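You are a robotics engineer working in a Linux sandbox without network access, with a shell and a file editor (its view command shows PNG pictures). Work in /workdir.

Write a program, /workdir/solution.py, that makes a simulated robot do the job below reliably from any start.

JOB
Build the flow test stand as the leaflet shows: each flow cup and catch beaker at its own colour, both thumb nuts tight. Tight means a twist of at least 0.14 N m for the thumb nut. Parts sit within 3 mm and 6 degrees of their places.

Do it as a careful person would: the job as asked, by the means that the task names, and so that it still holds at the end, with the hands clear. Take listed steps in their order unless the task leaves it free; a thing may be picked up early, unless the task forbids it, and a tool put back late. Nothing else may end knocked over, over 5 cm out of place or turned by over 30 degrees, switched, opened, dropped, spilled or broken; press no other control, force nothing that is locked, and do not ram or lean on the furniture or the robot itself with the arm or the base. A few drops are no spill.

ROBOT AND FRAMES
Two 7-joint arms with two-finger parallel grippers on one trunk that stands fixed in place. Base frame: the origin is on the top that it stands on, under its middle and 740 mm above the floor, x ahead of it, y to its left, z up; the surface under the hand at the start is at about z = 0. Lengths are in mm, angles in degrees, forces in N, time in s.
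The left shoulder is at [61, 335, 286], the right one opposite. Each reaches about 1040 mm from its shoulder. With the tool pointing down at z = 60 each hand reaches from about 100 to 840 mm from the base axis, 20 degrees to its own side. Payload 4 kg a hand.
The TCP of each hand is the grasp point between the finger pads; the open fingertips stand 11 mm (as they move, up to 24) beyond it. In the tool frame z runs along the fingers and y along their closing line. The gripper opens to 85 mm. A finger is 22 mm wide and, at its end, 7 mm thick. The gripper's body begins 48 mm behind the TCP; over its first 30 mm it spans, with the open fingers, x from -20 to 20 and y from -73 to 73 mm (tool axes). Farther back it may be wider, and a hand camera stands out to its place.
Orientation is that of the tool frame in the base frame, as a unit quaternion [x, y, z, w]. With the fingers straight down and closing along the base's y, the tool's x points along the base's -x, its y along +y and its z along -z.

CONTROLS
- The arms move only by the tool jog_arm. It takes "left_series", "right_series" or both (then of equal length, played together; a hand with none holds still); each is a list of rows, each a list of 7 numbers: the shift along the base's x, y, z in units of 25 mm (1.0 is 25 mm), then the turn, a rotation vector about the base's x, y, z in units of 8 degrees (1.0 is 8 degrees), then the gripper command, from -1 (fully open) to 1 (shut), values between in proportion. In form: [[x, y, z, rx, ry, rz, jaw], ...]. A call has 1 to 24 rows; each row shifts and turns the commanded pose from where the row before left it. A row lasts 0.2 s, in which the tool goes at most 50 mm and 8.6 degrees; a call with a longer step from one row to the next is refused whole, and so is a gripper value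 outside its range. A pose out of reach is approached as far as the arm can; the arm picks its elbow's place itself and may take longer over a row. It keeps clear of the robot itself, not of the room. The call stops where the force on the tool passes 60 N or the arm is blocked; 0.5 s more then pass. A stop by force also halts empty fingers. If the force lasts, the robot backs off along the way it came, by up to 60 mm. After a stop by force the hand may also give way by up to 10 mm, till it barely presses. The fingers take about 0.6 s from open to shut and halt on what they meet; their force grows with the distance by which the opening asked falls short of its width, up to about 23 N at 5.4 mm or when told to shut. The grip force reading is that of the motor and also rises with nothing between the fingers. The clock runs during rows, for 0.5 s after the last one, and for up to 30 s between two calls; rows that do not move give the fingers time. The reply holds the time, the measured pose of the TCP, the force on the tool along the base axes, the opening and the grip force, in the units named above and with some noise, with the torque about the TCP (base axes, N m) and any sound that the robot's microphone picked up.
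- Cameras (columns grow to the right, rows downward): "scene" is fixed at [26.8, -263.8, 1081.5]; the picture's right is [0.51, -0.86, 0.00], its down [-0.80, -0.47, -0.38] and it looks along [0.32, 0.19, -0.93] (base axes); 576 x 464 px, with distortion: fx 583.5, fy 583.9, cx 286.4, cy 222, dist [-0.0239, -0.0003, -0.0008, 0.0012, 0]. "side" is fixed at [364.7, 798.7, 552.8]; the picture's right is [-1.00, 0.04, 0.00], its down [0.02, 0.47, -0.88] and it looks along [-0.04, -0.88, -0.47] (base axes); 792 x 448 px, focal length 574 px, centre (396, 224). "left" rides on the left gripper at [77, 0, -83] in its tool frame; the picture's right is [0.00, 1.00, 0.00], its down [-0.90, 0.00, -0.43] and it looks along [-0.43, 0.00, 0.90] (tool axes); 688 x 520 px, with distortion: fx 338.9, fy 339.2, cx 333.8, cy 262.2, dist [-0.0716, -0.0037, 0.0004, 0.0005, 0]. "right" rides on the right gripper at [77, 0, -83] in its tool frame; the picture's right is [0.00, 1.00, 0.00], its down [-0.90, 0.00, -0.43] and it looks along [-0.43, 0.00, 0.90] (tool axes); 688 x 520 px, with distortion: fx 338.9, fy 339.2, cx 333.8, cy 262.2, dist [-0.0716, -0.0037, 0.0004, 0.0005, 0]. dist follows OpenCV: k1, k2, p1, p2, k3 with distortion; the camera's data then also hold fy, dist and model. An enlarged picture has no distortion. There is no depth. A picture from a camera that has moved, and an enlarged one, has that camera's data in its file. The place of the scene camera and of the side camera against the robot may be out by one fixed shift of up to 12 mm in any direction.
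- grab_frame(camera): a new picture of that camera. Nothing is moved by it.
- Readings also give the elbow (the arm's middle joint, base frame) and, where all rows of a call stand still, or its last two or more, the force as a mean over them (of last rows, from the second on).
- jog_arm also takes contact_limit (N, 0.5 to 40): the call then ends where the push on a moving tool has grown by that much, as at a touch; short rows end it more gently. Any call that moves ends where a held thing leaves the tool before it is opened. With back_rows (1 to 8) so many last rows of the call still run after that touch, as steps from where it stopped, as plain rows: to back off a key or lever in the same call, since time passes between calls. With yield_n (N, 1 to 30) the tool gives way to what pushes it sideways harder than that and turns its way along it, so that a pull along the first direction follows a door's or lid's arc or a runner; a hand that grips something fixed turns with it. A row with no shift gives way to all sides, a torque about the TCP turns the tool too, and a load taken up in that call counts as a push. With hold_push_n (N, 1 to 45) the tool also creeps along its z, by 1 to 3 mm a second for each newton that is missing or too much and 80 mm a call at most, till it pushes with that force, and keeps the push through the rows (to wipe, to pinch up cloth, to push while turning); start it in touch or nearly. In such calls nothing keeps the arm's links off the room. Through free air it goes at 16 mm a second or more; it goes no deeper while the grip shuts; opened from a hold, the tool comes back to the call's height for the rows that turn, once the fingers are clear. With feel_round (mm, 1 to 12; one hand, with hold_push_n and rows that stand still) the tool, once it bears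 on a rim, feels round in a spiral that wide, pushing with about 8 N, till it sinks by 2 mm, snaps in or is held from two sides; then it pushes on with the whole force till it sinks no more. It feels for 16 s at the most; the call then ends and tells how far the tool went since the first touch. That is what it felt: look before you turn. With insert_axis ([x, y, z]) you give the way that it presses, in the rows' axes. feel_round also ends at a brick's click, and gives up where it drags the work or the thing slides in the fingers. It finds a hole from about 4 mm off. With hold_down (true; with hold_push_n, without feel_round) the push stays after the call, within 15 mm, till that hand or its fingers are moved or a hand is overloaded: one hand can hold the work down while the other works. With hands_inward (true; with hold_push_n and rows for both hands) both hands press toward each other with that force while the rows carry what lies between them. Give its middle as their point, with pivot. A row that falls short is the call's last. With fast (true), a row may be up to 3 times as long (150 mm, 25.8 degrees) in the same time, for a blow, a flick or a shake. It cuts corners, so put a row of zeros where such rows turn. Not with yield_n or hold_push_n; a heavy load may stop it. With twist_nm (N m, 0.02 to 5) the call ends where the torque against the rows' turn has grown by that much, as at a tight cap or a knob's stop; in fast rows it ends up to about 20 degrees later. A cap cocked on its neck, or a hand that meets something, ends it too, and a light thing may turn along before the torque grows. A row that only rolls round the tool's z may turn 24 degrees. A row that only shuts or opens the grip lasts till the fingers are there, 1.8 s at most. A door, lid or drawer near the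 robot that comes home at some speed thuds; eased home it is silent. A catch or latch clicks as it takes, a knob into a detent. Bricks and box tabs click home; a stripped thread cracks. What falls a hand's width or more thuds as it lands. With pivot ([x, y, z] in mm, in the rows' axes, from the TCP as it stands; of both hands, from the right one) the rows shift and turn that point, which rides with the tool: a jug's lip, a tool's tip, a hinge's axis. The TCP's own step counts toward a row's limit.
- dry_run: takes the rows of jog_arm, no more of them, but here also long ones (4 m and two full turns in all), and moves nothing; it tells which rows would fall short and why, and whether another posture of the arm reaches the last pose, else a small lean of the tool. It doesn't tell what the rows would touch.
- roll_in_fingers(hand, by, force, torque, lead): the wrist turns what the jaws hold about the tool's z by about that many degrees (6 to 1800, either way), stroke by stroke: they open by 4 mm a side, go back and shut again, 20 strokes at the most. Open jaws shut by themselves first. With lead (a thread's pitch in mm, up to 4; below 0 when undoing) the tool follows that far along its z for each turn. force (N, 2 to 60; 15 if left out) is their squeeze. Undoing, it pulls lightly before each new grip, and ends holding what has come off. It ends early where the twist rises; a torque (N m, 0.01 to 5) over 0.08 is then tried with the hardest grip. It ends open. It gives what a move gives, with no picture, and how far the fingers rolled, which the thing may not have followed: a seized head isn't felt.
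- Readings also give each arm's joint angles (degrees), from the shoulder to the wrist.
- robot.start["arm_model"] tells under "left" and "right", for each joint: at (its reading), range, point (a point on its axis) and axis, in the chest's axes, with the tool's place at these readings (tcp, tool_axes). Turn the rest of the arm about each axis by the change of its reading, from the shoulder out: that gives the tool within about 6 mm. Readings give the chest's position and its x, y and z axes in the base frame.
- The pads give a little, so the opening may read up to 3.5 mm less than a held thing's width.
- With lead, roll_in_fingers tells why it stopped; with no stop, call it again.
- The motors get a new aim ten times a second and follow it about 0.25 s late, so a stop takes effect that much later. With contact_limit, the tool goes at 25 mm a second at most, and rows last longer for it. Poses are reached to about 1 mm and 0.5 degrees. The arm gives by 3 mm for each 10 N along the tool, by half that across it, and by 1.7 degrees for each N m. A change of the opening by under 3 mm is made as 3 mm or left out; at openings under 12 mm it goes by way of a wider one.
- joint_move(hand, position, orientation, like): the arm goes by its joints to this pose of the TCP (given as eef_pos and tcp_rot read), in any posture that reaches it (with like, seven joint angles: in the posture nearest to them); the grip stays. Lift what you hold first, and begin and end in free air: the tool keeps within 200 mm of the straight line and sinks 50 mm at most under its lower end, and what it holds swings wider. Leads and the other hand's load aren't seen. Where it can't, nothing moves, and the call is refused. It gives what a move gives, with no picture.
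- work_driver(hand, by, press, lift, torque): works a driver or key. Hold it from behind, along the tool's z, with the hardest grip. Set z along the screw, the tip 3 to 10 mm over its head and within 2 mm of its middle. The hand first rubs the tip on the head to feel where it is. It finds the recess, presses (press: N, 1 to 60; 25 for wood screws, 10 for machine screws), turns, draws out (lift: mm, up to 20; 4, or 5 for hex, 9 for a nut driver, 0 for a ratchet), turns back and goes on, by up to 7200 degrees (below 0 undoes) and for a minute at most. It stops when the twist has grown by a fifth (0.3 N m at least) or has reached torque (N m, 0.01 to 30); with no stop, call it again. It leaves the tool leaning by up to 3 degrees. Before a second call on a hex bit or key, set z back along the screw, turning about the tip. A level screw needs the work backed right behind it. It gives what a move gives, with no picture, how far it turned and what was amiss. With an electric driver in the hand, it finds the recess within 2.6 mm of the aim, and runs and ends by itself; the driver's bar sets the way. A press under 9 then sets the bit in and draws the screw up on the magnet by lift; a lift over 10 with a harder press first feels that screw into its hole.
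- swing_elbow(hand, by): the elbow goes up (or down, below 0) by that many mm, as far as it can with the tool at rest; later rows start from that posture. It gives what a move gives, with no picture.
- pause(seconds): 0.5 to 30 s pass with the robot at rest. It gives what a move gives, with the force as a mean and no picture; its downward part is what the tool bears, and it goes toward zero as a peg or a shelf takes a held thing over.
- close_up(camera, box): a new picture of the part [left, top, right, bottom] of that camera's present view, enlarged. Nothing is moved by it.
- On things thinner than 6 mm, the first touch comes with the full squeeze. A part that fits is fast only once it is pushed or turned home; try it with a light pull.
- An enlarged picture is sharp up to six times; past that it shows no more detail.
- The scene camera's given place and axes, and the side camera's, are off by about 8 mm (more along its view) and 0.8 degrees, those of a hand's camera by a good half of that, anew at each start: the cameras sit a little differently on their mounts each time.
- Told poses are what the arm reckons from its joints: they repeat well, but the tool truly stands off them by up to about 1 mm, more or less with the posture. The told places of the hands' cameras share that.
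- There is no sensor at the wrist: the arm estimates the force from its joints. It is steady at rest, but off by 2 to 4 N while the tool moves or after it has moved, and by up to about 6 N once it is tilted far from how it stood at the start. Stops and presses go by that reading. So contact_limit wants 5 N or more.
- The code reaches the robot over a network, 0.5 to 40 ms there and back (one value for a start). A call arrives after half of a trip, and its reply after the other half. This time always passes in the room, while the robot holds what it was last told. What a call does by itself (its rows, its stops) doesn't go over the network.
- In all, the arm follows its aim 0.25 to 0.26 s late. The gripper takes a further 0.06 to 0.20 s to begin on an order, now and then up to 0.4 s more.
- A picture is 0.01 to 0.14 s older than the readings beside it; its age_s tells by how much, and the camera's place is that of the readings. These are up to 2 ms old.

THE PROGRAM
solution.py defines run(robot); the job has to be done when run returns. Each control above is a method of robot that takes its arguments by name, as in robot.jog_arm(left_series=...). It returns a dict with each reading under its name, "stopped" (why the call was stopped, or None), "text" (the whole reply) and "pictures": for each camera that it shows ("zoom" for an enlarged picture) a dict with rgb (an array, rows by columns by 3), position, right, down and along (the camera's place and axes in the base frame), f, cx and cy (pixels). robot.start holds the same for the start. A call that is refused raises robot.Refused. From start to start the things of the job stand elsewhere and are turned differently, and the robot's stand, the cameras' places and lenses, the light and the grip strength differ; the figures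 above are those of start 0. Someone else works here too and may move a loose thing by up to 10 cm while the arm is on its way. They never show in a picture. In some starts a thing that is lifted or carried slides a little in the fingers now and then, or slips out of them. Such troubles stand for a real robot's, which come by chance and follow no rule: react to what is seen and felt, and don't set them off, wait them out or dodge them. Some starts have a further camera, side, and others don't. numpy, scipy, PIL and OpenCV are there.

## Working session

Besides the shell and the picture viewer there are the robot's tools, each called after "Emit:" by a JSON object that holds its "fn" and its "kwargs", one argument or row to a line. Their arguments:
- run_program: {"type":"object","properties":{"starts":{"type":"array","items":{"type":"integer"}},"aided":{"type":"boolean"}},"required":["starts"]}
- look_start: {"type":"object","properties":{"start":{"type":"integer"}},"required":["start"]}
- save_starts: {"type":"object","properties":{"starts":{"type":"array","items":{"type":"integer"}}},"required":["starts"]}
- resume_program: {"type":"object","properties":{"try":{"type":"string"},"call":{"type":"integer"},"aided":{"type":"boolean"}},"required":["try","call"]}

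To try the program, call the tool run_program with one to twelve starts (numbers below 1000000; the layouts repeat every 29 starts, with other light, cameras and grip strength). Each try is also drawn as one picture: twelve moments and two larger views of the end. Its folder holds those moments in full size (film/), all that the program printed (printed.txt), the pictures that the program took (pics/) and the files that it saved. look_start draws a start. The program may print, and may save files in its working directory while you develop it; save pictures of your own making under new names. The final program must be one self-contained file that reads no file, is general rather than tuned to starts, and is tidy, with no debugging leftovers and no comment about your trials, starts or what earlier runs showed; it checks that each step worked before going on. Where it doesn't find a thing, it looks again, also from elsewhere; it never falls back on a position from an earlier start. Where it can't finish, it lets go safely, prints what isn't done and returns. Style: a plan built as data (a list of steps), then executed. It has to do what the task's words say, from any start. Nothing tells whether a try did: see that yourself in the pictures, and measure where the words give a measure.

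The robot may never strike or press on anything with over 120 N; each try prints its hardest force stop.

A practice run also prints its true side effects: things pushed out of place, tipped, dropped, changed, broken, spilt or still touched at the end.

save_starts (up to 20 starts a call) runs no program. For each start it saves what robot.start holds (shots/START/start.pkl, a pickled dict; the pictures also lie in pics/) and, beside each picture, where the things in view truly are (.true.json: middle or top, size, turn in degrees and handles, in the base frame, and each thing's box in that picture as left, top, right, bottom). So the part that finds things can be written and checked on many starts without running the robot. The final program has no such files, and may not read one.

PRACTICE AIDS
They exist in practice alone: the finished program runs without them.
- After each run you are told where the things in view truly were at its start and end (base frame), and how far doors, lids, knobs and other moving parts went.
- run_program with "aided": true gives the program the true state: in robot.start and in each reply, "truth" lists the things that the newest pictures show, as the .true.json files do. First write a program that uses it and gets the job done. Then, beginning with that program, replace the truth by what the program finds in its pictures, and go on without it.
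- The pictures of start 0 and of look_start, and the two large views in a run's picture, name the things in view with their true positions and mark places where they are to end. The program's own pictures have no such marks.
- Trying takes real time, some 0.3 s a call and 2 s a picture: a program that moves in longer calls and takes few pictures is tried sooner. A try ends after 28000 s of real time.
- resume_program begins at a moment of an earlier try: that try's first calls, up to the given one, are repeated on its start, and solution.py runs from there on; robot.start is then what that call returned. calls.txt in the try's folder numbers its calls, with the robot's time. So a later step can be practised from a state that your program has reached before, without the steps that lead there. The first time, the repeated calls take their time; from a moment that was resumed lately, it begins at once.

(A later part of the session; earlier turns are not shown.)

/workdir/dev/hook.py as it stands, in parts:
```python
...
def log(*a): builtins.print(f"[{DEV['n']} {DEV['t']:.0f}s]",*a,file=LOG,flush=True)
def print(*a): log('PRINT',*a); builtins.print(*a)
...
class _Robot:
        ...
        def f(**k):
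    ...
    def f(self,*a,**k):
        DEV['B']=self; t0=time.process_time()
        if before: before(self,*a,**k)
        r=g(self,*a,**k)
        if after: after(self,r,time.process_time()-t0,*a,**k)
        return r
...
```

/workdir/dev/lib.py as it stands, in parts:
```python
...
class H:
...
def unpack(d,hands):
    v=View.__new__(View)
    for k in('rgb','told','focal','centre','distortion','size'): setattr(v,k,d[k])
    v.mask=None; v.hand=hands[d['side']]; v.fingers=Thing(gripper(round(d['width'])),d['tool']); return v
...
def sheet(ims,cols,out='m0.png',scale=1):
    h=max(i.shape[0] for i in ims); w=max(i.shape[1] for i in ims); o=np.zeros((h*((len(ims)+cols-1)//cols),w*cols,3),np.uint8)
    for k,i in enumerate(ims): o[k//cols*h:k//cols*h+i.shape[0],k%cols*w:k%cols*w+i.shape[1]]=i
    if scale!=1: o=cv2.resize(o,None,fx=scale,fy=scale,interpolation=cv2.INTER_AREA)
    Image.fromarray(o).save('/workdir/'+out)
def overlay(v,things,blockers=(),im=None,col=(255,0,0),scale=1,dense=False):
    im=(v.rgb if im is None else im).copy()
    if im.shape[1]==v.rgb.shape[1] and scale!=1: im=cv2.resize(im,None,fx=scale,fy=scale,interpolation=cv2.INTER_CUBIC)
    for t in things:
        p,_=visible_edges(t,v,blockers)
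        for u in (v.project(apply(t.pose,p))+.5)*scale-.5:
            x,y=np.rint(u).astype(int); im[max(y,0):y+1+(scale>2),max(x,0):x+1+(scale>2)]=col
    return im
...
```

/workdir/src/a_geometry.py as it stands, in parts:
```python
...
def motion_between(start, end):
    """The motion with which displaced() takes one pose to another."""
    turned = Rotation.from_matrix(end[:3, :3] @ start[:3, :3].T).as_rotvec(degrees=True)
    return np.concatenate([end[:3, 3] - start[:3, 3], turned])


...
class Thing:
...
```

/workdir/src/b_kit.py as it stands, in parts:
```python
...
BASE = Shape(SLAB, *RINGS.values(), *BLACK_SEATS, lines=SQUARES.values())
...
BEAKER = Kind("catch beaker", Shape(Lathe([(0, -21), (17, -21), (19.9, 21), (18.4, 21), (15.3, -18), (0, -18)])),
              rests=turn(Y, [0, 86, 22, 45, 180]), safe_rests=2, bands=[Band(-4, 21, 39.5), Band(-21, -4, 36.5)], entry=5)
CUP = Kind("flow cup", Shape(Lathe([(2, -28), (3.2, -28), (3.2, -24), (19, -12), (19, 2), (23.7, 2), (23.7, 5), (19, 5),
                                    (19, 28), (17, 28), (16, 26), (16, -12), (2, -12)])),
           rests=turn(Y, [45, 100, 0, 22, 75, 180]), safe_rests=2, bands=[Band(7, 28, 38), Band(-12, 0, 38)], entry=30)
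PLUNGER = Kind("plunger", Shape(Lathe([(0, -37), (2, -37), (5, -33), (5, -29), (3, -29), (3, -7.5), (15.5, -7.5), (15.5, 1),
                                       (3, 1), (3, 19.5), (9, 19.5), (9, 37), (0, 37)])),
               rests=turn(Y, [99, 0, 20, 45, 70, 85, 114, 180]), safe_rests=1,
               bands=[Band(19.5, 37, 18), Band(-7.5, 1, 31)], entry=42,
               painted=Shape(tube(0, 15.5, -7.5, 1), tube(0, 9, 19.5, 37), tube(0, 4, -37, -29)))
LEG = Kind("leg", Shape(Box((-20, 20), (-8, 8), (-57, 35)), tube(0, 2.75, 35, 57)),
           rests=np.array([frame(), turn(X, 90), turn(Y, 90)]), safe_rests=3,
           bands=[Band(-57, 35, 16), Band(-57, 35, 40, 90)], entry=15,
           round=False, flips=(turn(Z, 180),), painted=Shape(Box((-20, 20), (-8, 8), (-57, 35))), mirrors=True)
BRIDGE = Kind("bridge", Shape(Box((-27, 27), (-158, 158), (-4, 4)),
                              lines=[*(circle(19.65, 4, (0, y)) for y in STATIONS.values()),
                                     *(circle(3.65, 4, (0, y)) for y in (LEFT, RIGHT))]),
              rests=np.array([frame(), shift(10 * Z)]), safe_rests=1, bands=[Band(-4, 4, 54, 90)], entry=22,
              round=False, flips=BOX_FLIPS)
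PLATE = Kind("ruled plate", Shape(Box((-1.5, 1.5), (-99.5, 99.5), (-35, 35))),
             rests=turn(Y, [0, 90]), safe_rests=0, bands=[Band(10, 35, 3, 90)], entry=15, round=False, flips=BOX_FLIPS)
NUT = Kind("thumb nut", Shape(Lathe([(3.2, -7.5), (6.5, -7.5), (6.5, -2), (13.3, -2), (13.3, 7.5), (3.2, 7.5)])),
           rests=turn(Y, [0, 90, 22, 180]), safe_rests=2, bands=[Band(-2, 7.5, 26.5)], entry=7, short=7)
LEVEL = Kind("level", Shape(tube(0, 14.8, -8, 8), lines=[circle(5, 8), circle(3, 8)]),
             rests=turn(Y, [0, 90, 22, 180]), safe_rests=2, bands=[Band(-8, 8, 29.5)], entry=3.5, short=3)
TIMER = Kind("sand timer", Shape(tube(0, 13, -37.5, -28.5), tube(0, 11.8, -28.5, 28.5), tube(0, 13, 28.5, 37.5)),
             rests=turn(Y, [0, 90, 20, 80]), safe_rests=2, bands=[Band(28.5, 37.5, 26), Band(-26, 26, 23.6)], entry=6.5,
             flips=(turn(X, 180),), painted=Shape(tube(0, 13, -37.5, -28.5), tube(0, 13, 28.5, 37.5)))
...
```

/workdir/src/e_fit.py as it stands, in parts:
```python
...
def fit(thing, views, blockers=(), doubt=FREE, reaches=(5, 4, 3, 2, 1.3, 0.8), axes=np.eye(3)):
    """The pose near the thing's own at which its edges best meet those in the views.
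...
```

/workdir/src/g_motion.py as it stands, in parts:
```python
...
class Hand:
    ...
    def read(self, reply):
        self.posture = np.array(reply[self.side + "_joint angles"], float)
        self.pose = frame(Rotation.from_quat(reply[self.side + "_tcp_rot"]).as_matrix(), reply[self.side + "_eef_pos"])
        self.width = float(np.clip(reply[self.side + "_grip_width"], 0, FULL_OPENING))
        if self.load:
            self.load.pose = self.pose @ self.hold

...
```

Emit:
{"fn": "run_program", "kwargs": {
  "starts": [1,19,2]
}}

```text
start 1: the program ran to its end; ended at 1358 s after 664 calls; force stops 0; side effects: none; picture: runs/016_start1/film.png
truly, at the start (base frame, mm): stand leg middle [407.0, -479.0, 66.0], turned 146.0 degrees; stand leg middle [435.0, -317.0, 66.0], turned -86.0 degrees; cup bridge middle [443.0, -40.0, 23.0], turned -90.0 degrees; catch beaker middle [361.0, -275.0, 30.0], turned -90.0 degrees; flow cup middle [237.0, 312.0, 30.0], turned 11.0 degrees; cup plunger middle [122.0, 267.0, 37.0], turned 15.0 degrees; catch beaker middle [189.0, -285.0, 30.0], turned -57.0 degrees; flow cup middle [393.0, 299.0, 37.0], turned 28.0 degrees; cup plunger middle [284.0, 391.0, 24.0], turned 95.0 degrees; catch beaker middle [437.0, -275.0, 30.0], turned -90.0 degrees; flow cup middle [133.0, 177.0, 22.0], turned -12.0 degrees; cup plunger middle [439.0, 389.0, 24.0], turned 108.0 degrees; catch beaker middle [285.0, -275.0, 30.0], turned -90.0 degrees; flow cup middle [361.0, 195.0, 39.0], turned -90.0 degrees; cup plunger middle [357.0, 408.0, 37.0], turned -60.0 degrees; ruled plate middle [323.0, -430.0, 44.0], turned 0.0 degrees
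truly, at the end (base frame, mm): stand leg middle [298.0, -182.0, 80.0], turned 90.0 degrees; stand leg middle [298.0, 102.0, 80.0], turned 89.0 degrees; cup bridge middle [299.0, -39.0, 119.0], turned -90.0 degrees; catch beaker middle [297.0, 47.0, 44.0], turned 13.0 degrees; flow cup middle [237.0, 312.0, 30.0], turned 11.0 degrees; cup plunger middle [122.0, 267.0, 37.0], turned 15.0 degrees; catch beaker middle [298.0, -11.0, 44.0], turned -160.0 degrees; flow cup middle [393.0, 299.0, 37.0], turned 28.0 degrees; cup plunger middle [284.0, 391.0, 24.0], turned 95.0 degrees; catch beaker middle [297.0, -69.0, 44.0], turned -131.0 degrees; flow cup middle [133.0, 177.0, 22.0], turned -12.0 degrees; cup plunger middle [439.0, 389.0, 24.0], turned 108.0 degrees; catch beaker middle [298.0, -126.0, 44.0], turned -103.0 degrees; flow cup middle [361.0, 195.0, 39.0], turned -90.0 degrees; cup plunger middle [357.0, 408.0, 37.0], turned -60.0 degrees; ruled plate middle [343.0, -40.0, 58.0], turned 90.0 degrees
ruled plate into its slots: the ruled plate slipped out of the fingers
right thumb nut onto its stud: the thumb nut slipped out of the fingers
right thumb nut onto its stud: the thumb nut slipped out of the fingers
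right thumb nut onto its stud: the part does not go in
right thumb nut onto its stud: the part does not go in
right thumb nut onto its stud: the part does not sit in its place
right thumb nut onto its stud: the fingers did not close on the thumb nut
Not done: right thumb nut onto its stud; right thumb nut tight; purple cup into the bridge; green cup into the bridge; orange cup into the bridge; blue cup into the bridge; plunger into the purple cup; plunger into the green cup; plunger into the orange cup; plunger into the blue cup; sand timer into the right front ring; level into the left front ring

start 19: the program ran to its end; ended at 308 s after 156 calls; force stops 0; side effects: none; picture: runs/016_start19/film.png
truly, at the start (base frame, mm): stand leg middle [391.0, -425.0, 66.0], turned -91.0 degrees; stand leg middle [452.0, -335.0, 66.0], turned -111.0 degrees; cup bridge middle [493.0, 10.0, 23.0], turned -90.0 degrees; catch beaker middle [384.0, -216.0, 30.0], turned 140.0 degrees; flow cup middle [335.0, 245.0, 39.0], turned -90.0 degrees; cup plunger middle [183.0, 391.0, 37.0], turned -66.0 degrees; catch beaker middle [155.0, -169.0, 18.0], turned -79.0 degrees; flow cup middle [487.0, 245.0, 39.0], turned -90.0 degrees; cup plunger middle [260.0, 213.0, 49.0], turned -162.0 degrees; catch beaker middle [504.0, -244.0, 30.0], turned -1.0 degrees; flow cup middle [149.0, 217.0, 28.0], turned -173.0 degrees; cup plunger middle [385.0, 470.0, 15.0], turned -150.0 degrees; catch beaker middle [295.0, -197.0, 30.0], turned 54.0 degrees; flow cup middle [411.0, 245.0, 39.0], turned -90.0 degrees; cup plunger middle [498.0, 422.0, 24.0], turned 97.0 degrees; ruled plate middle [373.0, -380.0, 44.0], turned 0.0 degrees
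truly, at the end (base frame, mm): stand leg middle [391.0, -425.0, 66.0], turned -91.0 degrees; stand leg middle [452.0, -335.0, 66.0], turned -111.0 degrees; cup bridge middle [493.0, 10.0, 23.0], turned -90.0 degrees; catch beaker middle [348.0, 97.0, 44.0], turned 8.0 degrees; flow cup middle [335.0, 245.0, 39.0], turned -90.0 degrees; cup plunger middle [183.0, 391.0, 37.0], turned -66.0 degrees; catch beaker middle [155.0, -169.0, 18.0], turned -79.0 degrees; flow cup middle [487.0, 245.0, 39.0], turned -90.0 degrees; cup plunger middle [260.0, 212.0, 49.0], turned -162.0 degrees; catch beaker middle [504.0, -244.0, 30.0], turned -1.0 degrees; flow cup middle [149.0, 217.0, 28.0], turned -173.0 degrees; cup plunger middle [385.0, 470.0, 15.0], turned -150.0 degrees; catch beaker middle [295.0, -197.0, 30.0], turned 54.0 degrees; flow cup middle [411.0, 245.0, 39.0], turned -90.0 degrees; cup plunger middle [498.0, 422.0, 24.0], turned 97.0 degrees; ruled plate middle [393.0, 10.0, 58.0], turned -90.0 degrees
green beaker into its ring: the left arm has no free way
green beaker into its ring: the left arm has no free way
green beaker into its ring: the left arm has no free way
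green beaker into its ring: the left arm has no free way
green beaker into its ring: the left arm has no free way
green beaker into its ring: the left arm has no free way
Not done: green beaker into its ring; orange beaker into its ring; blue beaker into its ring; left leg into its socket; right leg into its socket; bridge onto the studs; left thumb nut onto its stud; left thumb nut tight; right thumb nut onto its stud; right thumb nut tight; purple cup into the bridge; green cup into the bridge; orange cup into the bridge; blue cup into the bridge; plunger into the purple cup; plunger into the green cup; plunger into the orange cup; plunger into the blue cup; sand timer into the right front ring; level into the left front ring

start 2: the program crashed; ended at 329 s after 166 calls; force stops 0; side effects: flow plate is still touched; picture: runs/016_start2/film.png
truly, at the start (base frame, mm): stand leg middle [358.0, -387.0, 66.0], turned -96.0 degrees; stand leg middle [474.0, -409.0, 66.0], turned 80.0 degrees; cup bridge middle [443.0, -40.0, 23.0], turned -90.0 degrees; catch beaker middle [376.0, -294.0, 30.0], turned 88.0 degrees; flow cup middle [247.0, 228.0, 37.0], turned 102.0 degrees; cup plunger middle [131.0, 164.0, 37.0], turned -65.0 degrees; catch beaker middle [175.0, -291.0, 30.0], turned -47.0 degrees; flow cup middle [408.0, 240.0, 31.0], turned -180.0 degrees; cup plunger middle [225.0, 289.0, 47.0], turned -98.0 degrees; catch beaker middle [437.0, -275.0, 30.0], turned -90.0 degrees; flow cup middle [139.0, 264.0, 28.0], turned 65.0 degrees; cup plunger middle [455.0, 311.0, 24.0], turned -105.0 degrees; catch beaker middle [248.0, -277.0, 30.0], turned 162.0 degrees; flow cup middle [361.0, 195.0, 39.0], turned -90.0 degrees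; cup plunger middle [312.0, 374.0, 24.0], turned -64.0 degrees; ruled plate middle [323.0, -430.0, 44.0], turned 0.0 degrees
truly, at the end (base frame, mm): stand leg middle [358.0, -387.0, 66.0], turned -96.0 degrees; stand leg middle [474.0, -409.0, 66.0], turned 80.0 degrees; cup bridge middle [443.0, -40.0, 23.0], turned -90.0 degrees; catch beaker middle [376.0, -294.0, 30.0], turned 88.0 degrees; flow cup middle [247.0, 228.0, 37.0], turned 102.0 degrees; cup plunger middle [131.0, 164.0, 37.0], turned -65.0 degrees; catch beaker middle [175.0, -291.0, 30.0], turned -47.0 degrees; flow cup middle [408.0, 240.0, 31.0], turned -180.0 degrees; cup plunger middle [225.0, 289.0, 47.0], turned -98.0 degrees; catch beaker middle [437.0, -275.0, 30.0], turned -90.0 degrees; flow cup middle [139.0, 264.0, 28.0], turned 65.0 degrees; cup plunger middle [455.0, 311.0, 24.0], turned -105.0 degrees; catch beaker middle [248.0, -277.0, 30.0], turned 162.0 degrees; flow cup middle [361.0, 195.0, 39.0], turned -90.0 degrees; cup plunger middle [312.0, 374.0, 24.0], turned -64.0 degrees; ruled plate middle [638.0, -328.0, 614.0], turned 179.0 degrees
ruled plate into its slots: the part does not go in
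while clearing the right hand: there is no place to set the part down
ruled plate into its slots: the ruled plate is not where it was
Traceback (most recent call last):
  File "solution.py", line 1666, in perform
    step.action(self, step)
    ~~~~~~~~~~~^^^^^^^^^^^^
  File "solution.py", line 1677, in put
    if self.reach_for(part, carry):
       ~~~~~~~~~~~~~~^^^^^^^^^^^^^
  File "solution.py", line 1940, in f
    r=g(self,*a,**k)
  File "solution.py", line 1706, in reach_for
    self.confirm(part, self.look_from(hand, pick.posture, pick.opening))
    ~~~~~~~~~~~~^^^^^^^^^^^^^^^^^^^^^^^^^^^^^^^^^^^^^^^^^^^^^^^^^^^^^^^^
  File "solution.py", line 1583, in confirm
    raise Setback(f"the {part.kind.name} is not where it was")
<run_path>.Setback: the ruled plate is not where it was

During handling of the above exception, another exception occurred:

Traceback (most recent call last):
  File "solution.py", line 1972, in run
    try: _run(robot)
         ~~~~^^^^^^^
  File "solution.py", line 1882, in run
    while left and builder.perform(left[0]):
                   ~~~~~~~~~~~~~~~^^^^^^^^^
  File "solution.py", line 1940, in f
    r=g(self,*a,**k)
  File "solution.py", line 1670, in perform
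    self.make_safe()
    ~~~~~~~~~~~~~~^^
  File "solution.py", line 1846, in make_safe
    self.set_aside(hand)
    ~~~~~~~~~~~~~~^^^^^^
  File "solution.py", line 1852, in set_aside
    for spot, rest in product(islice(self.free_spots(part, part.position), 6), range(part.kind.safe_rests or 1)):
                                                           ^^^^^^^^^^^^^
  File "solution.py", line 413, in position
    return self.pose[:3, 3]
           ~~~~~~~~~^^^^^^^
TypeError: 'NoneType' object is not subscriptable
```

```bash
cd /workdir && cat > dev/lg.sh <<'EOF'
#!/bin/bash
# lg.sh RUN FROMCALL TOCALL : compact log
awk -v a=$2 -v b=$3 '{n=substr($1,2)+0; if(n>=a&&n<=b)print}' /workdir/runs/$1/log.txt | grep -v ' drift .*sup 0.[6-9]' | sed -E 's/stopped in row [0-9]+ \((left|right) hand\): //; s/the force on the tool changed by as much as was asked.*\[/contact [/; s/; the commanded pose is now the measured one//; s/ +/ /g; s/\[ /[/g; s/ \]/]/g' | cut -c1-${4:-150}
EOF
chmod +x dev/lg.sh; dev/lg.sh 016_start2 70 200; echo; dev/lg.sh 016_start19 70 200
```

```text
[75 176s] found 18v 26s gr plat [25, -390, 44] t0 s1.05 | pu beak [78, -254, 30] t0 s1.01 | gr beak [-123, -252, 30] t0 s0.95 | or beak [140, -235, 30
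[75 176s] ==== STEP ruled plate into its slots
[75 176s] plan 0.6s right direct cost 1.7 at [24.8 -390.3 44.] tilt 0 slant 0/0 w 3 open 25.0 way 1 to [44.8 0. 101.7]
[78 223s] confirm plate 1v sup 1.00 n 174 [-0. -0.1 0. -0.1 0. -0.]
[82 231s] reached True 2.9
[86 237s] firm plate 1v sup 0.85 n 101 [0. -0.5 0. -0. -0. 0.2]
[86 237s] slid plate 1v sup 0.87 n 87 [-0.1 -0.5 2.3 -0.1 -4.8 0.2]
[86 237s] gauge misfit 57.9 [0.4 1.7 57.6 0.2 0. 0.1]
[90 245s] side view True 1.9s [217.9 143.1 196.5] [7.8 42.2 -0.6 92.7 -42.8 79.8 13.1]
[92 245s] drift base 1v sup 0.54 n 1267 [1.14 1.66 -0.61 0. 0. 0.1]
[92 245s] firm plate 2v sup 0.55 n 383 [0. -0.1 0. 0. 0. 0.1]
[92 245s] slid plate 2v sup 0.57 n 385 [0.2 -0.1 0.6 0. -0.6 0.1]
[92 245s] gauge misfit 30.8 [-0.4 -0.4 25.6 2.9 -0.1 0.1]
[97 249s] drift base 1v sup 0.54 n 1188 [1.26 1.67 -0.4 -0. 0. 0.09]
[97 249s] firm plate 2v sup 0.88 n 487 [-0. -0.1 0. -0.1 0. 0.1]
[97 249s] slid plate 2v sup 0.87 n 495 [-0. -0.1 0.1 -0.1 0. 0.1]
[97 249s] gauge misfit 23.3 [-0.2 0.2 23.3 -0. 0.3 -0.]
[100 254s] jog_arm STOP contact [-0.8, -0.5, 0.8]
[100 254s] lowered 7.9 off [-0.02 0.11]
[102 254s] drift base 1v sup 0.57 n 1067 [1.35 1.64 -0.54 0. -0. 0.16]
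[102 254s] firm plate 2v sup 0.52 n 441 [0. 0.4 -0. -0.1 -0. 0.]
[102 254s] slid plate 2v sup 0.73 n 448 [1.7 0.3 -1.5 -0.2 1.9 0.1]
[102 254s] gauge misfit 14.0 [-0.4 -1.3 9.3 -2.5 0.2 -0.1]
[106 257s] drift base 1v sup 0.56 n 1176 [1.77 1.62 -0.29 0. 0. 0.17]
[106 257s] firm plate 2v sup 0.69 n 513 [0. -0.3 0. 0.1 0. 0.1]
[106 257s] slid plate 2v sup 0.81 n 539 [-0.1 -0.3 0.2 0.1 1.5 0.]
[106 257s] gauge misfit 25.0 [0.2 -0.2 22.4 -1.5 0. -0.1]
[110 260s] drift base 1v sup 0.55 n 1180 [1.74 1.57 -0.2 0. 0. 0.15]
[110 260s] firm plate 2v sup 0.81 n 404 [0. -0.1 0. 0.1 -0. 0.]
[110 260s] slid plate 2v sup 0.86 n 522 [-0. -0.1 0.6 -0. 0.5 -0.]
[110 260s] gauge misfit 23.5 [0. -0. 22.5 -0.6 0.1 -0.1]
[112 264s] jog_arm STOP contact [0.3, 2.1, 2.0]
[112 264s] lowered 8.3 off [-0.08 0.26]
[114 264s] drift base 1v sup 0.57 n 1066 [1.09 1.63 -0.69 0. -0. 0.07]
[114 264s] firm plate 2v sup 0.47 n 436 [0. -0.1 -0. -0. -0. -0.1]
[114 264s] slid plate 2v sup 0.69 n 408 [1.7 -0.2 -1.6 -0. 2.1 -0.]
[114 264s] gauge misfit 14.5 [0.3 -1.5 9.9 -2.5 -0.1 -0.1]
[121 270s] drift base 1v sup 0.55 n 1166 [1.62 1.69 -0.38 0. 0. 0.2]
[121 270s] firm plate 2v sup 0.67 n 469 [-0. 0.2 0. 0.1 0. -0.]
[121 270s] slid plate 2v sup 0.87 n 467 [0.3 0.2 0.7 -0. 2.1 0.]
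[121 270s] gauge misfit 26.0 [-1. 0.4 22.4 -2.1 0.3 -0.1]
[127 275s] drift base 1v sup 0.55 n 1176 [1.72 1.65 -0.36 0. 0. 0.17]
[127 275s] firm plate 2v sup 0.87 n 530 [-0. -0. -0. 0. -0. -0.]
[127 275s] slid plate 2v sup 0.87 n 521 [-0.1 -0. -0.1 0. -0. -0.]
[127 275s] gauge misfit 22.7 [0.4 0.6 22.5 -0.1 0.4 -0.1]
[132 282s] jog_arm STOP contact [1.5, 4.4, -1.8]
[132 282s] lowered 14.2 off [0.5 -0.01]
[134 282s] drift base 1v sup 0.53 n 1059 [0.8 1.55 -0.45 -0. 0. -0.1]
[134 282s] firm plate 2v sup 0.68 n 509 [0. 0.2 -0. -0.2 0. 0.1]
[134 282s] slid plate 2v sup 0.75 n 497 [0.8 -0.3 -0.7 0.3 0.8 -0.1]
[134 282s] gauge misfit 17.8 [0.6 -1.2 15. -1.5 -0.6 0.1]
[141 288s] drift base 1v sup 0.55 n 1186 [1.71 1.67 -0.23 0. 0. 0.15]
[141 288s] firm plate 2v sup 0.79 n 380 [-0. 0.1 0. -0. 0. 0.2]
[141 288s] slid plate 2v sup 0.79 n 380 [-0.3 0.2 0.2 -0.1 0.1 0.2]
[141 288s] gauge misfit 23.1 [-0.3 -0. 22.5 -0.4 0.2 -0.3]
[144 293s] jog_arm STOP contact [0.0, 1.7, -1.2]
[144 293s] lowered 9.0 off [-0.16 0.47]
[146 293s] drift base 1v sup 0.58 n 1064 [1.67 1.59 -0.51 0. 0. 0.19]
[146 293s] firm plate 2v sup 0.46 n 349 [0. -0.1 0. 0. 0. 0.1]
[146 293s] slid plate 2v sup 0.72 n 330 [1.1 -0. -1. -0. 2. 0.1]
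[146 293s] gauge misfit 14.3 [-0.1 -0.7 9.9 -2.4 0.2 0.]
[153 299s] drift base 1v sup 0.56 n 1184 [1.94 1.66 -0.24 0. 0. 0.17]
[153 299s] firm plate 2v sup 0.62 n 381 [0. -0.2 0. 0. 0.1 0.1]
[153 299s] slid plate 2v sup 0.78 n 387 [0.1 -0.1 -0.1 -0. 1.5 0.1]
[153 299s] gauge misfit 25.4 [-0. 0.4 22.9 -1.4 0.1 -0.2]
[155 302s] jog_arm STOP contact [-0.6, 3.1, -1.9]
[155 302s] lowered 15.3 off [0.54 -0.37]
[157 302s] drift base 1v sup 0.55 n 1068 [1.63 1.64 -0.35 0. 0. 0.16]
[157 302s] firm plate 2v sup 0.73 n 395 [0. -0.1 -0. -0. 0. 0.]
[157 302s] slid plate 2v sup 0.79 n 414 [0.3 0.1 -0.3 -0. 0.9 -0.1]
[157 302s] gauge misfit 17.5 [0.6 -0.5 15.6 -1.1 0. 0.]
[158 303s] PRINT ruled plate into its slots: the part does not go in
[159 306s] PRINT while clearing the right hand: there is no place to set the part down
[160 308s] plan 0.0s left direct cost 0.2 at [44.6 -2.1 126.6] tilt 1 slant 1/0 w 3 open 25.0 way 1 to [44.8 0. 97.9]
[166 329s] confirm plate 1v sup 0.00 n 0 [0. 0. 0. 0. 0. 0.]
[166 329s] PRINT ruled plate into its slots: the ruled plate is not where it was
[166 329s] Traceback (most recent call last):

[70 180s] confirm plate 1v sup 0.76 n 206 [1.6 -0.5 0. -0.8 -3.5 0.1]
[74 187s] reached True 3.0
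[78 198s] firm plate 1v sup 0.62 n 157 [-0. -0.6 0. -0.1 -0. -0.1]
[78 198s] slid plate 1v sup 0.84 n 155 [-4.8 -0.5 2.8 -0. -3.9 -0.3]
[78 198s] gauge misfit 63.7 [0.1 5.8 56.4 3.9 -0.1 0.7]
[82 204s] side view True 0.2s [226.9 64.9 239.5] [-1.7 57.1 -20.7 63.2 -20.2 94.1 53.2]
[84 204s] drift base 1v sup 0.44 n 1168 [0.75 2.36 0.35 0. 0. 0.17]
[84 204s] firm plate 2v sup 0.53 n 450 [-0.1 -0. 0. 0.1 -0. 0.]
[84 204s] slid plate 2v sup 0.73 n 450 [-1.8 -0.1 0.6 0.1 -1.3 -0.1]
[84 204s] gauge misfit 30.4 [0.2 1.7 27.8 1.4 0. -0.3]
[89 208s] drift base 1v sup 0.48 n 1144 [0.04 2.4 0.05 -0. -0. 0.04]
[89 208s] firm plate 2v sup 0.65 n 445 [-0. -0. 0. 0. -0. 0.1]
[89 208s] slid plate 2v sup 0.74 n 450 [2.3 0.1 0.5 0.1 -0. 0.1]
[89 208s] gauge misfit 23.0 [0.2 -2.3 22.5 -0.2 0.2 0.1]
[92 214s] jog_arm STOP contact [1.2, 0.4, -0.6]
[92 214s] lowered 6.8 off [0.09 0.52]
[94 214s] drift base 1v sup 0.49 n 1121 [0.17 2.4 -0.07 -0. -0. 0.05]
[94 214s] firm plate 2v sup 0.40 n 371 [0. -0.1 0. -0. 0. 0.1]
[94 214s] slid plate 2v sup 0.44 n 375 [1. 0.1 1.6 -0.1 -1.4 0.2]
[94 214s] gauge misfit 14.2 [-0.3 -3. -4.3 -4.9 -0.2 0.2]
[98 217s] drift base 1v sup 0.50 n 1136 [1.11 2.44 0.41 0. 0. 0.14]
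[98 217s] firm plate 2v sup 0.65 n 473 [0.1 0.9 -0.1 -0. 0. -0.1]
[98 217s] slid plate 2v sup 0.69 n 475 [0.4 0. -0.8 -0.2 -0.3 0.4]
[98 217s] gauge misfit 25.0 [-0.2 -0.1 24.3 0.4 0.3 -0.6]
[101 223s] lowered 1.9 off [1.25 0.61]
[103 223s] drift base 1v sup 0.45 n 1133 [0.01 2.45 -0.08 0. -0. 0.1]
[103 223s] firm plate 2v sup 0.58 n 438 [-0. -0.3 0.1 -0.1 0.1 0.2]
[103 223s] slid plate 2v sup 0.71 n 420 [-2.2 -0. 0.7 0. 0.7 -0.1]
[103 223s] gauge misfit 4.9 [1.2 2.3 1.3 -1.3 -0.3 0.]
[108 227s] drift base 1v sup 0.52 n 1124 [1.58 2.39 0.18 -0. -0. 0.12]
[108 227s] firm plate 2v sup 0.55 n 482 [-0. 0.4 -0.1 -0.1 -0.1 -0.2]
[108 227s] slid plate 2v sup 0.70 n 474 [2.7 0. -1.2 -0.2 0.1 0.2]
[108 227s] gauge misfit 25.1 [-0.3 -2.6 24.6 -0.2 0.3 -0.1]
[112 229s] drift base 1v sup 0.50 n 1136 [1.63 2.37 0.14 0. -0. 0.19]
[112 229s] firm plate 2v sup 0.69 n 473 [0. 0.2 -0.1 -0. 0. -0.]
[112 229s] slid plate 2v sup 0.70 n 473 [0.2 -0.1 -0.4 -0.1 -0. 0.1]
[112 229s] gauge misfit 23.1 [0.2 -0.3 22.9 -0.1 0.3 -0.3]
[114 234s] lowered 0.9 off [0.27 0.14]
[116 234s] drift base 1v sup 0.46 n 1133 [0.41 2.33 0.04 0. -0. 0.08]
[116 234s] firm plate 2v sup 0.57 n 410 [0.1 0.3 -0. -0.1 0. -0.]
[116 234s] slid plate 2v sup 0.76 n 408 [0.8 0.4 1. -0.2 1.7 -0.1]
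[116 234s] gauge misfit 5.1 [-0. -1.1 -0.2 -2.4 -0.2 0.1]
[120 237s] drift base 1v sup 0.47 n 1129 [0.24 2.42 0.44 -0. 0. 0.08]
[120 237s] firm plate 2v sup 0.72 n 478 [0.1 -0.4 0.1 0. 0. -0.1]
[120 237s] slid plate 2v sup 0.75 n 486 [0.3 -0.1 0.4 0.2 0.3 -0.4]
[120 237s] gauge misfit 23.1 [-0.1 -0.6 22.6 -0.3 -0.4 0.5]
[122 241s] lowered -1.3 off [-0.12 0.25]
[124 241s] drift base 1v sup 0.45 n 1130 [0.06 2.46 -0.17 0. -0. 0.14]
[124 241s] firm plate 2v sup 0.74 n 420 [-0. 0.3 -0.1 -0. 0. -0.2]
[124 241s] slid plate 2v sup 0.74 n 419 [-0.2 0.2 -0.4 -0.1 0.1 -0.2]
[124 241s] gauge misfit 2.4 [-0.6 0.6 -1.5 -0.4 0.2 0.1]
[129 246s] drift base 1v sup 0.55 n 1137 [1.97 2.3 0.15 0. 0. 0.24]
[129 246s] check plate 2v sup 0.63 n 566 [0.9 -0.5 1.8 0.5 1.1 -0.5]
[129 246s] ==== STEP purple beaker into its ring
[129 246s] plan 0.8s left direct cost 0.4 at [36.1 -226.7 30.1] tilt 0 slant 0/0 w 39.5 open 61.5 way 1 to [0. 87. 68.]
[134 260s] confirm beaker 1v sup 0.82 n 201 [-0. 0. -0. -0. 0.1 0.]
[139 269s] reached True 39.2
[142 279s] firm beaker 1v sup 0.56 n 144 [-0. 0.7 -0. -0. 0. -0.]
[142 279s] slid beaker 1v sup 0.82 n 141 [1.4 1.4 -0.6 0. -0.3 0.]
[142 279s] gauge misfit 49.5 [-1.6 0.5 49.3 -0.1 -0.6 0.]
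[145 281s] firm beaker 1v sup 0.77 n 142 [0. 0.3 0. 0. -0. 0.]
[145 281s] slid beaker 1v sup 0.77 n 142 [0.1 0.3 -0.2 0. -0.1 0.]
[145 281s] gauge misfit 13.4 [0.1 -0.1 13.4 0.1 -0. 0.]
[147 285s] lowered -0.7 off [-0.33 0.17]
[148 285s] firm beaker 1v sup 0.77 n 124 [0. -0.2 0. 0. 0. 0.]
[148 285s] slid beaker 1v sup 0.77 n 122 [1.1 0. -1. 0.1 1. 0.]
[148 285s] gauge misfit 0.9 [-0.6 -0. -0.7 0.2 0.1 -0.]
[152 289s] check beaker 1v sup 0.85 n 188 [-0.7 0.7 1. -0.6 1. 0.1]
[152 289s] ==== STEP green beaker into its ring
[152 289s] plan 0.1s left direct cost 3.9 at [-193.2 -178.5 19.6] tilt 89 slant 44/45 w 39.5 open 61.5 way 1 to [-5.2 23.8 65.2]
[152 289s] PRINT green beaker into its ring: the left arm has no free way
[153 292s] plan 0.1s left direct cost 3.9 at [-193.2 -178.5 19.6] tilt 89 slant 44/45 w 39.5 open 61.5 way 1 to [-5.2 23.8 65.2]
[153 292s] PRINT green beaker into its ring: the left arm has no free way
[154 296s] plan 0.1s left direct cost 3.9 at [-193.2 -178.5 19.6] tilt 89 slant 44/45 w 39.5 open 61.5 way 1 to [-5.2 23.8 65.2]
[154 296s] PRINT green beaker into its ring: the left arm has no free way
[154 296s] plan 0.1s left direct cost 3.9 at [-193.2 -178.5 19.6] tilt 89 slant 44/45 w 39.5 open 61.5 way 1 to [-5.2 23.8 65.2]
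[154 296s] PRINT green beaker into its ring: the left arm has no free way
[154 296s] plan 0.1s left direct cost 3.9 at [-193.2 -178.5 19.6] tilt 89 slant 44/45 w 39.5 open 61.5 way 1 to [-5.2 23.8 65.2]
[154 296s] PRINT green beaker into its ring: the left arm has no free way
[154 296s] plan 0.1s left direct cost 3.9 at [-193.2 -178.5 19.6] tilt 89 slant 44/45 w 39.5 open 61.5 way 1 to [-5.2 23.8 65.2]
[154 296s] PRINT green beaker into its ring: the left arm has no free way
[156 308s] PRINT Not done: green beaker into its ring; orange beaker into its ring; blue beaker into its ring; left leg into its socket; right leg int
[156 308s] CPU 45.846933293
```

```bash
cd /workdir && cat > dev/rv.py <<'EOF'
# helpers to reload a run's views and fits
exec(open('/workdir/dev/lib.py').read())
def loadall(f):
    out=[]
    with open(f,'rb') as fh:
        while True:
            try: out.append(pickle.load(fh))
            except EOFError: return out
class Run:
    def __init__(s,name):
        s.dir='/workdir/runs/'+name; s.vd={d['n']:d for d in loadall(s.dir+'/views.pkl')}; s.states=loadall(s.dir+'/states.pkl')
        s.fits=loadall(s.dir+'/fits.pkl') if os.path.exists(s.dir+'/fits.pkl') else []
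        s.finds=loadall(s.dir+'/finds.pkl') if os.path.exists(s.dir+'/finds.pkl') else []
        s.hands={h:H(h) for h in('right','left')}; st=(s.states or s.finds)[0]; s.stand=st['stand']
        for h,m in zip(s.hands.values(),st['mounts']): h.mount=m
        s.files=dict(zip(sorted(s.vd),sorted([f for f in glob.glob(s.dir+'/pics/*.png') if not os.path.basename(f).startswith('000_')],key=lambda f:int(os.path.basename(f).split('_')[0]))[-len(s.vd):]))
    def view(s,n):
        d=dict(s.vd[n]); d['rgb']=np.array(Image.open(s.files[n]).convert('RGB')); v=unpack(d,s.hands); v.n=n; return v
SH={k.name:k.shape for k in(BEAKER,CUP,PLUNGER,LEG,BRIDGE,PLATE,NUT,LEVEL,TIMER)}; SH['base']=BASE
KD={k.name:k for k in(BEAKER,CUP,PLUNGER,LEG,BRIDGE,PLATE,NUT,LEVEL,TIMER)}
EOF
cat > dev/t23.py <<'EOF'
exec(open('dev/rv.py').read())
ims=[]
for name,n in(('016_start2',102),('016_start19',124)):
    R=Run(name); v=R.view(n); f=[f for f in R.fits if f['who']=='slid' and n in f['n']][0]; d=[f for f in R.fits if f['who']=='drift' and n in f['n']][0]
    bl=[Thing(SH[a],b) for a,b in d['blockers']]
    im=overlay(v,[Thing(BASE,d['pose'])],bl,scale=2); v.told=f['told'][1]; im=overlay(v,[Thing(PLATE.shape,f['pose'])],[],im,(0,255,0),2); ims.append(im[100:760,200:1150])
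    v=R.view(n)
    for doubt in((2,2,1,.005,.005,.3),(2,2,2,.3,.3,.3),(9,9,9,1,1,1)):
        r=fit(Thing(BASE,R.stand),[v],bl,doubt,(3,2,1.3,.8,.6)); print(r.support,r.edges,motion_between(R.stand,r.pose))
sheet(ims,2)
EOF
python3 dev/t23.py
```

```text
0.5608572311440149 1093 [ 1.37  1.64 -0.54  0.   -0.    0.17]
0.5550397246765388 1073 [ 2.05  1.7  -0.15  0.04 -0.1   0.21]
0.5585758966421681 1074 [ 2.56  1.67  0.36 -0.11 -0.25  0.32]
0.4476607502989313 1160 [ 0.09  2.45 -0.12  0.   -0.    0.14]
0.4635329691120557 1149 [ 0.13  2.42 -0.15  0.11 -0.28  0.1 ]
0.4816421814389554 1150 [ 0.71  2.35  0.47  0.01 -1.14  0.38]
```

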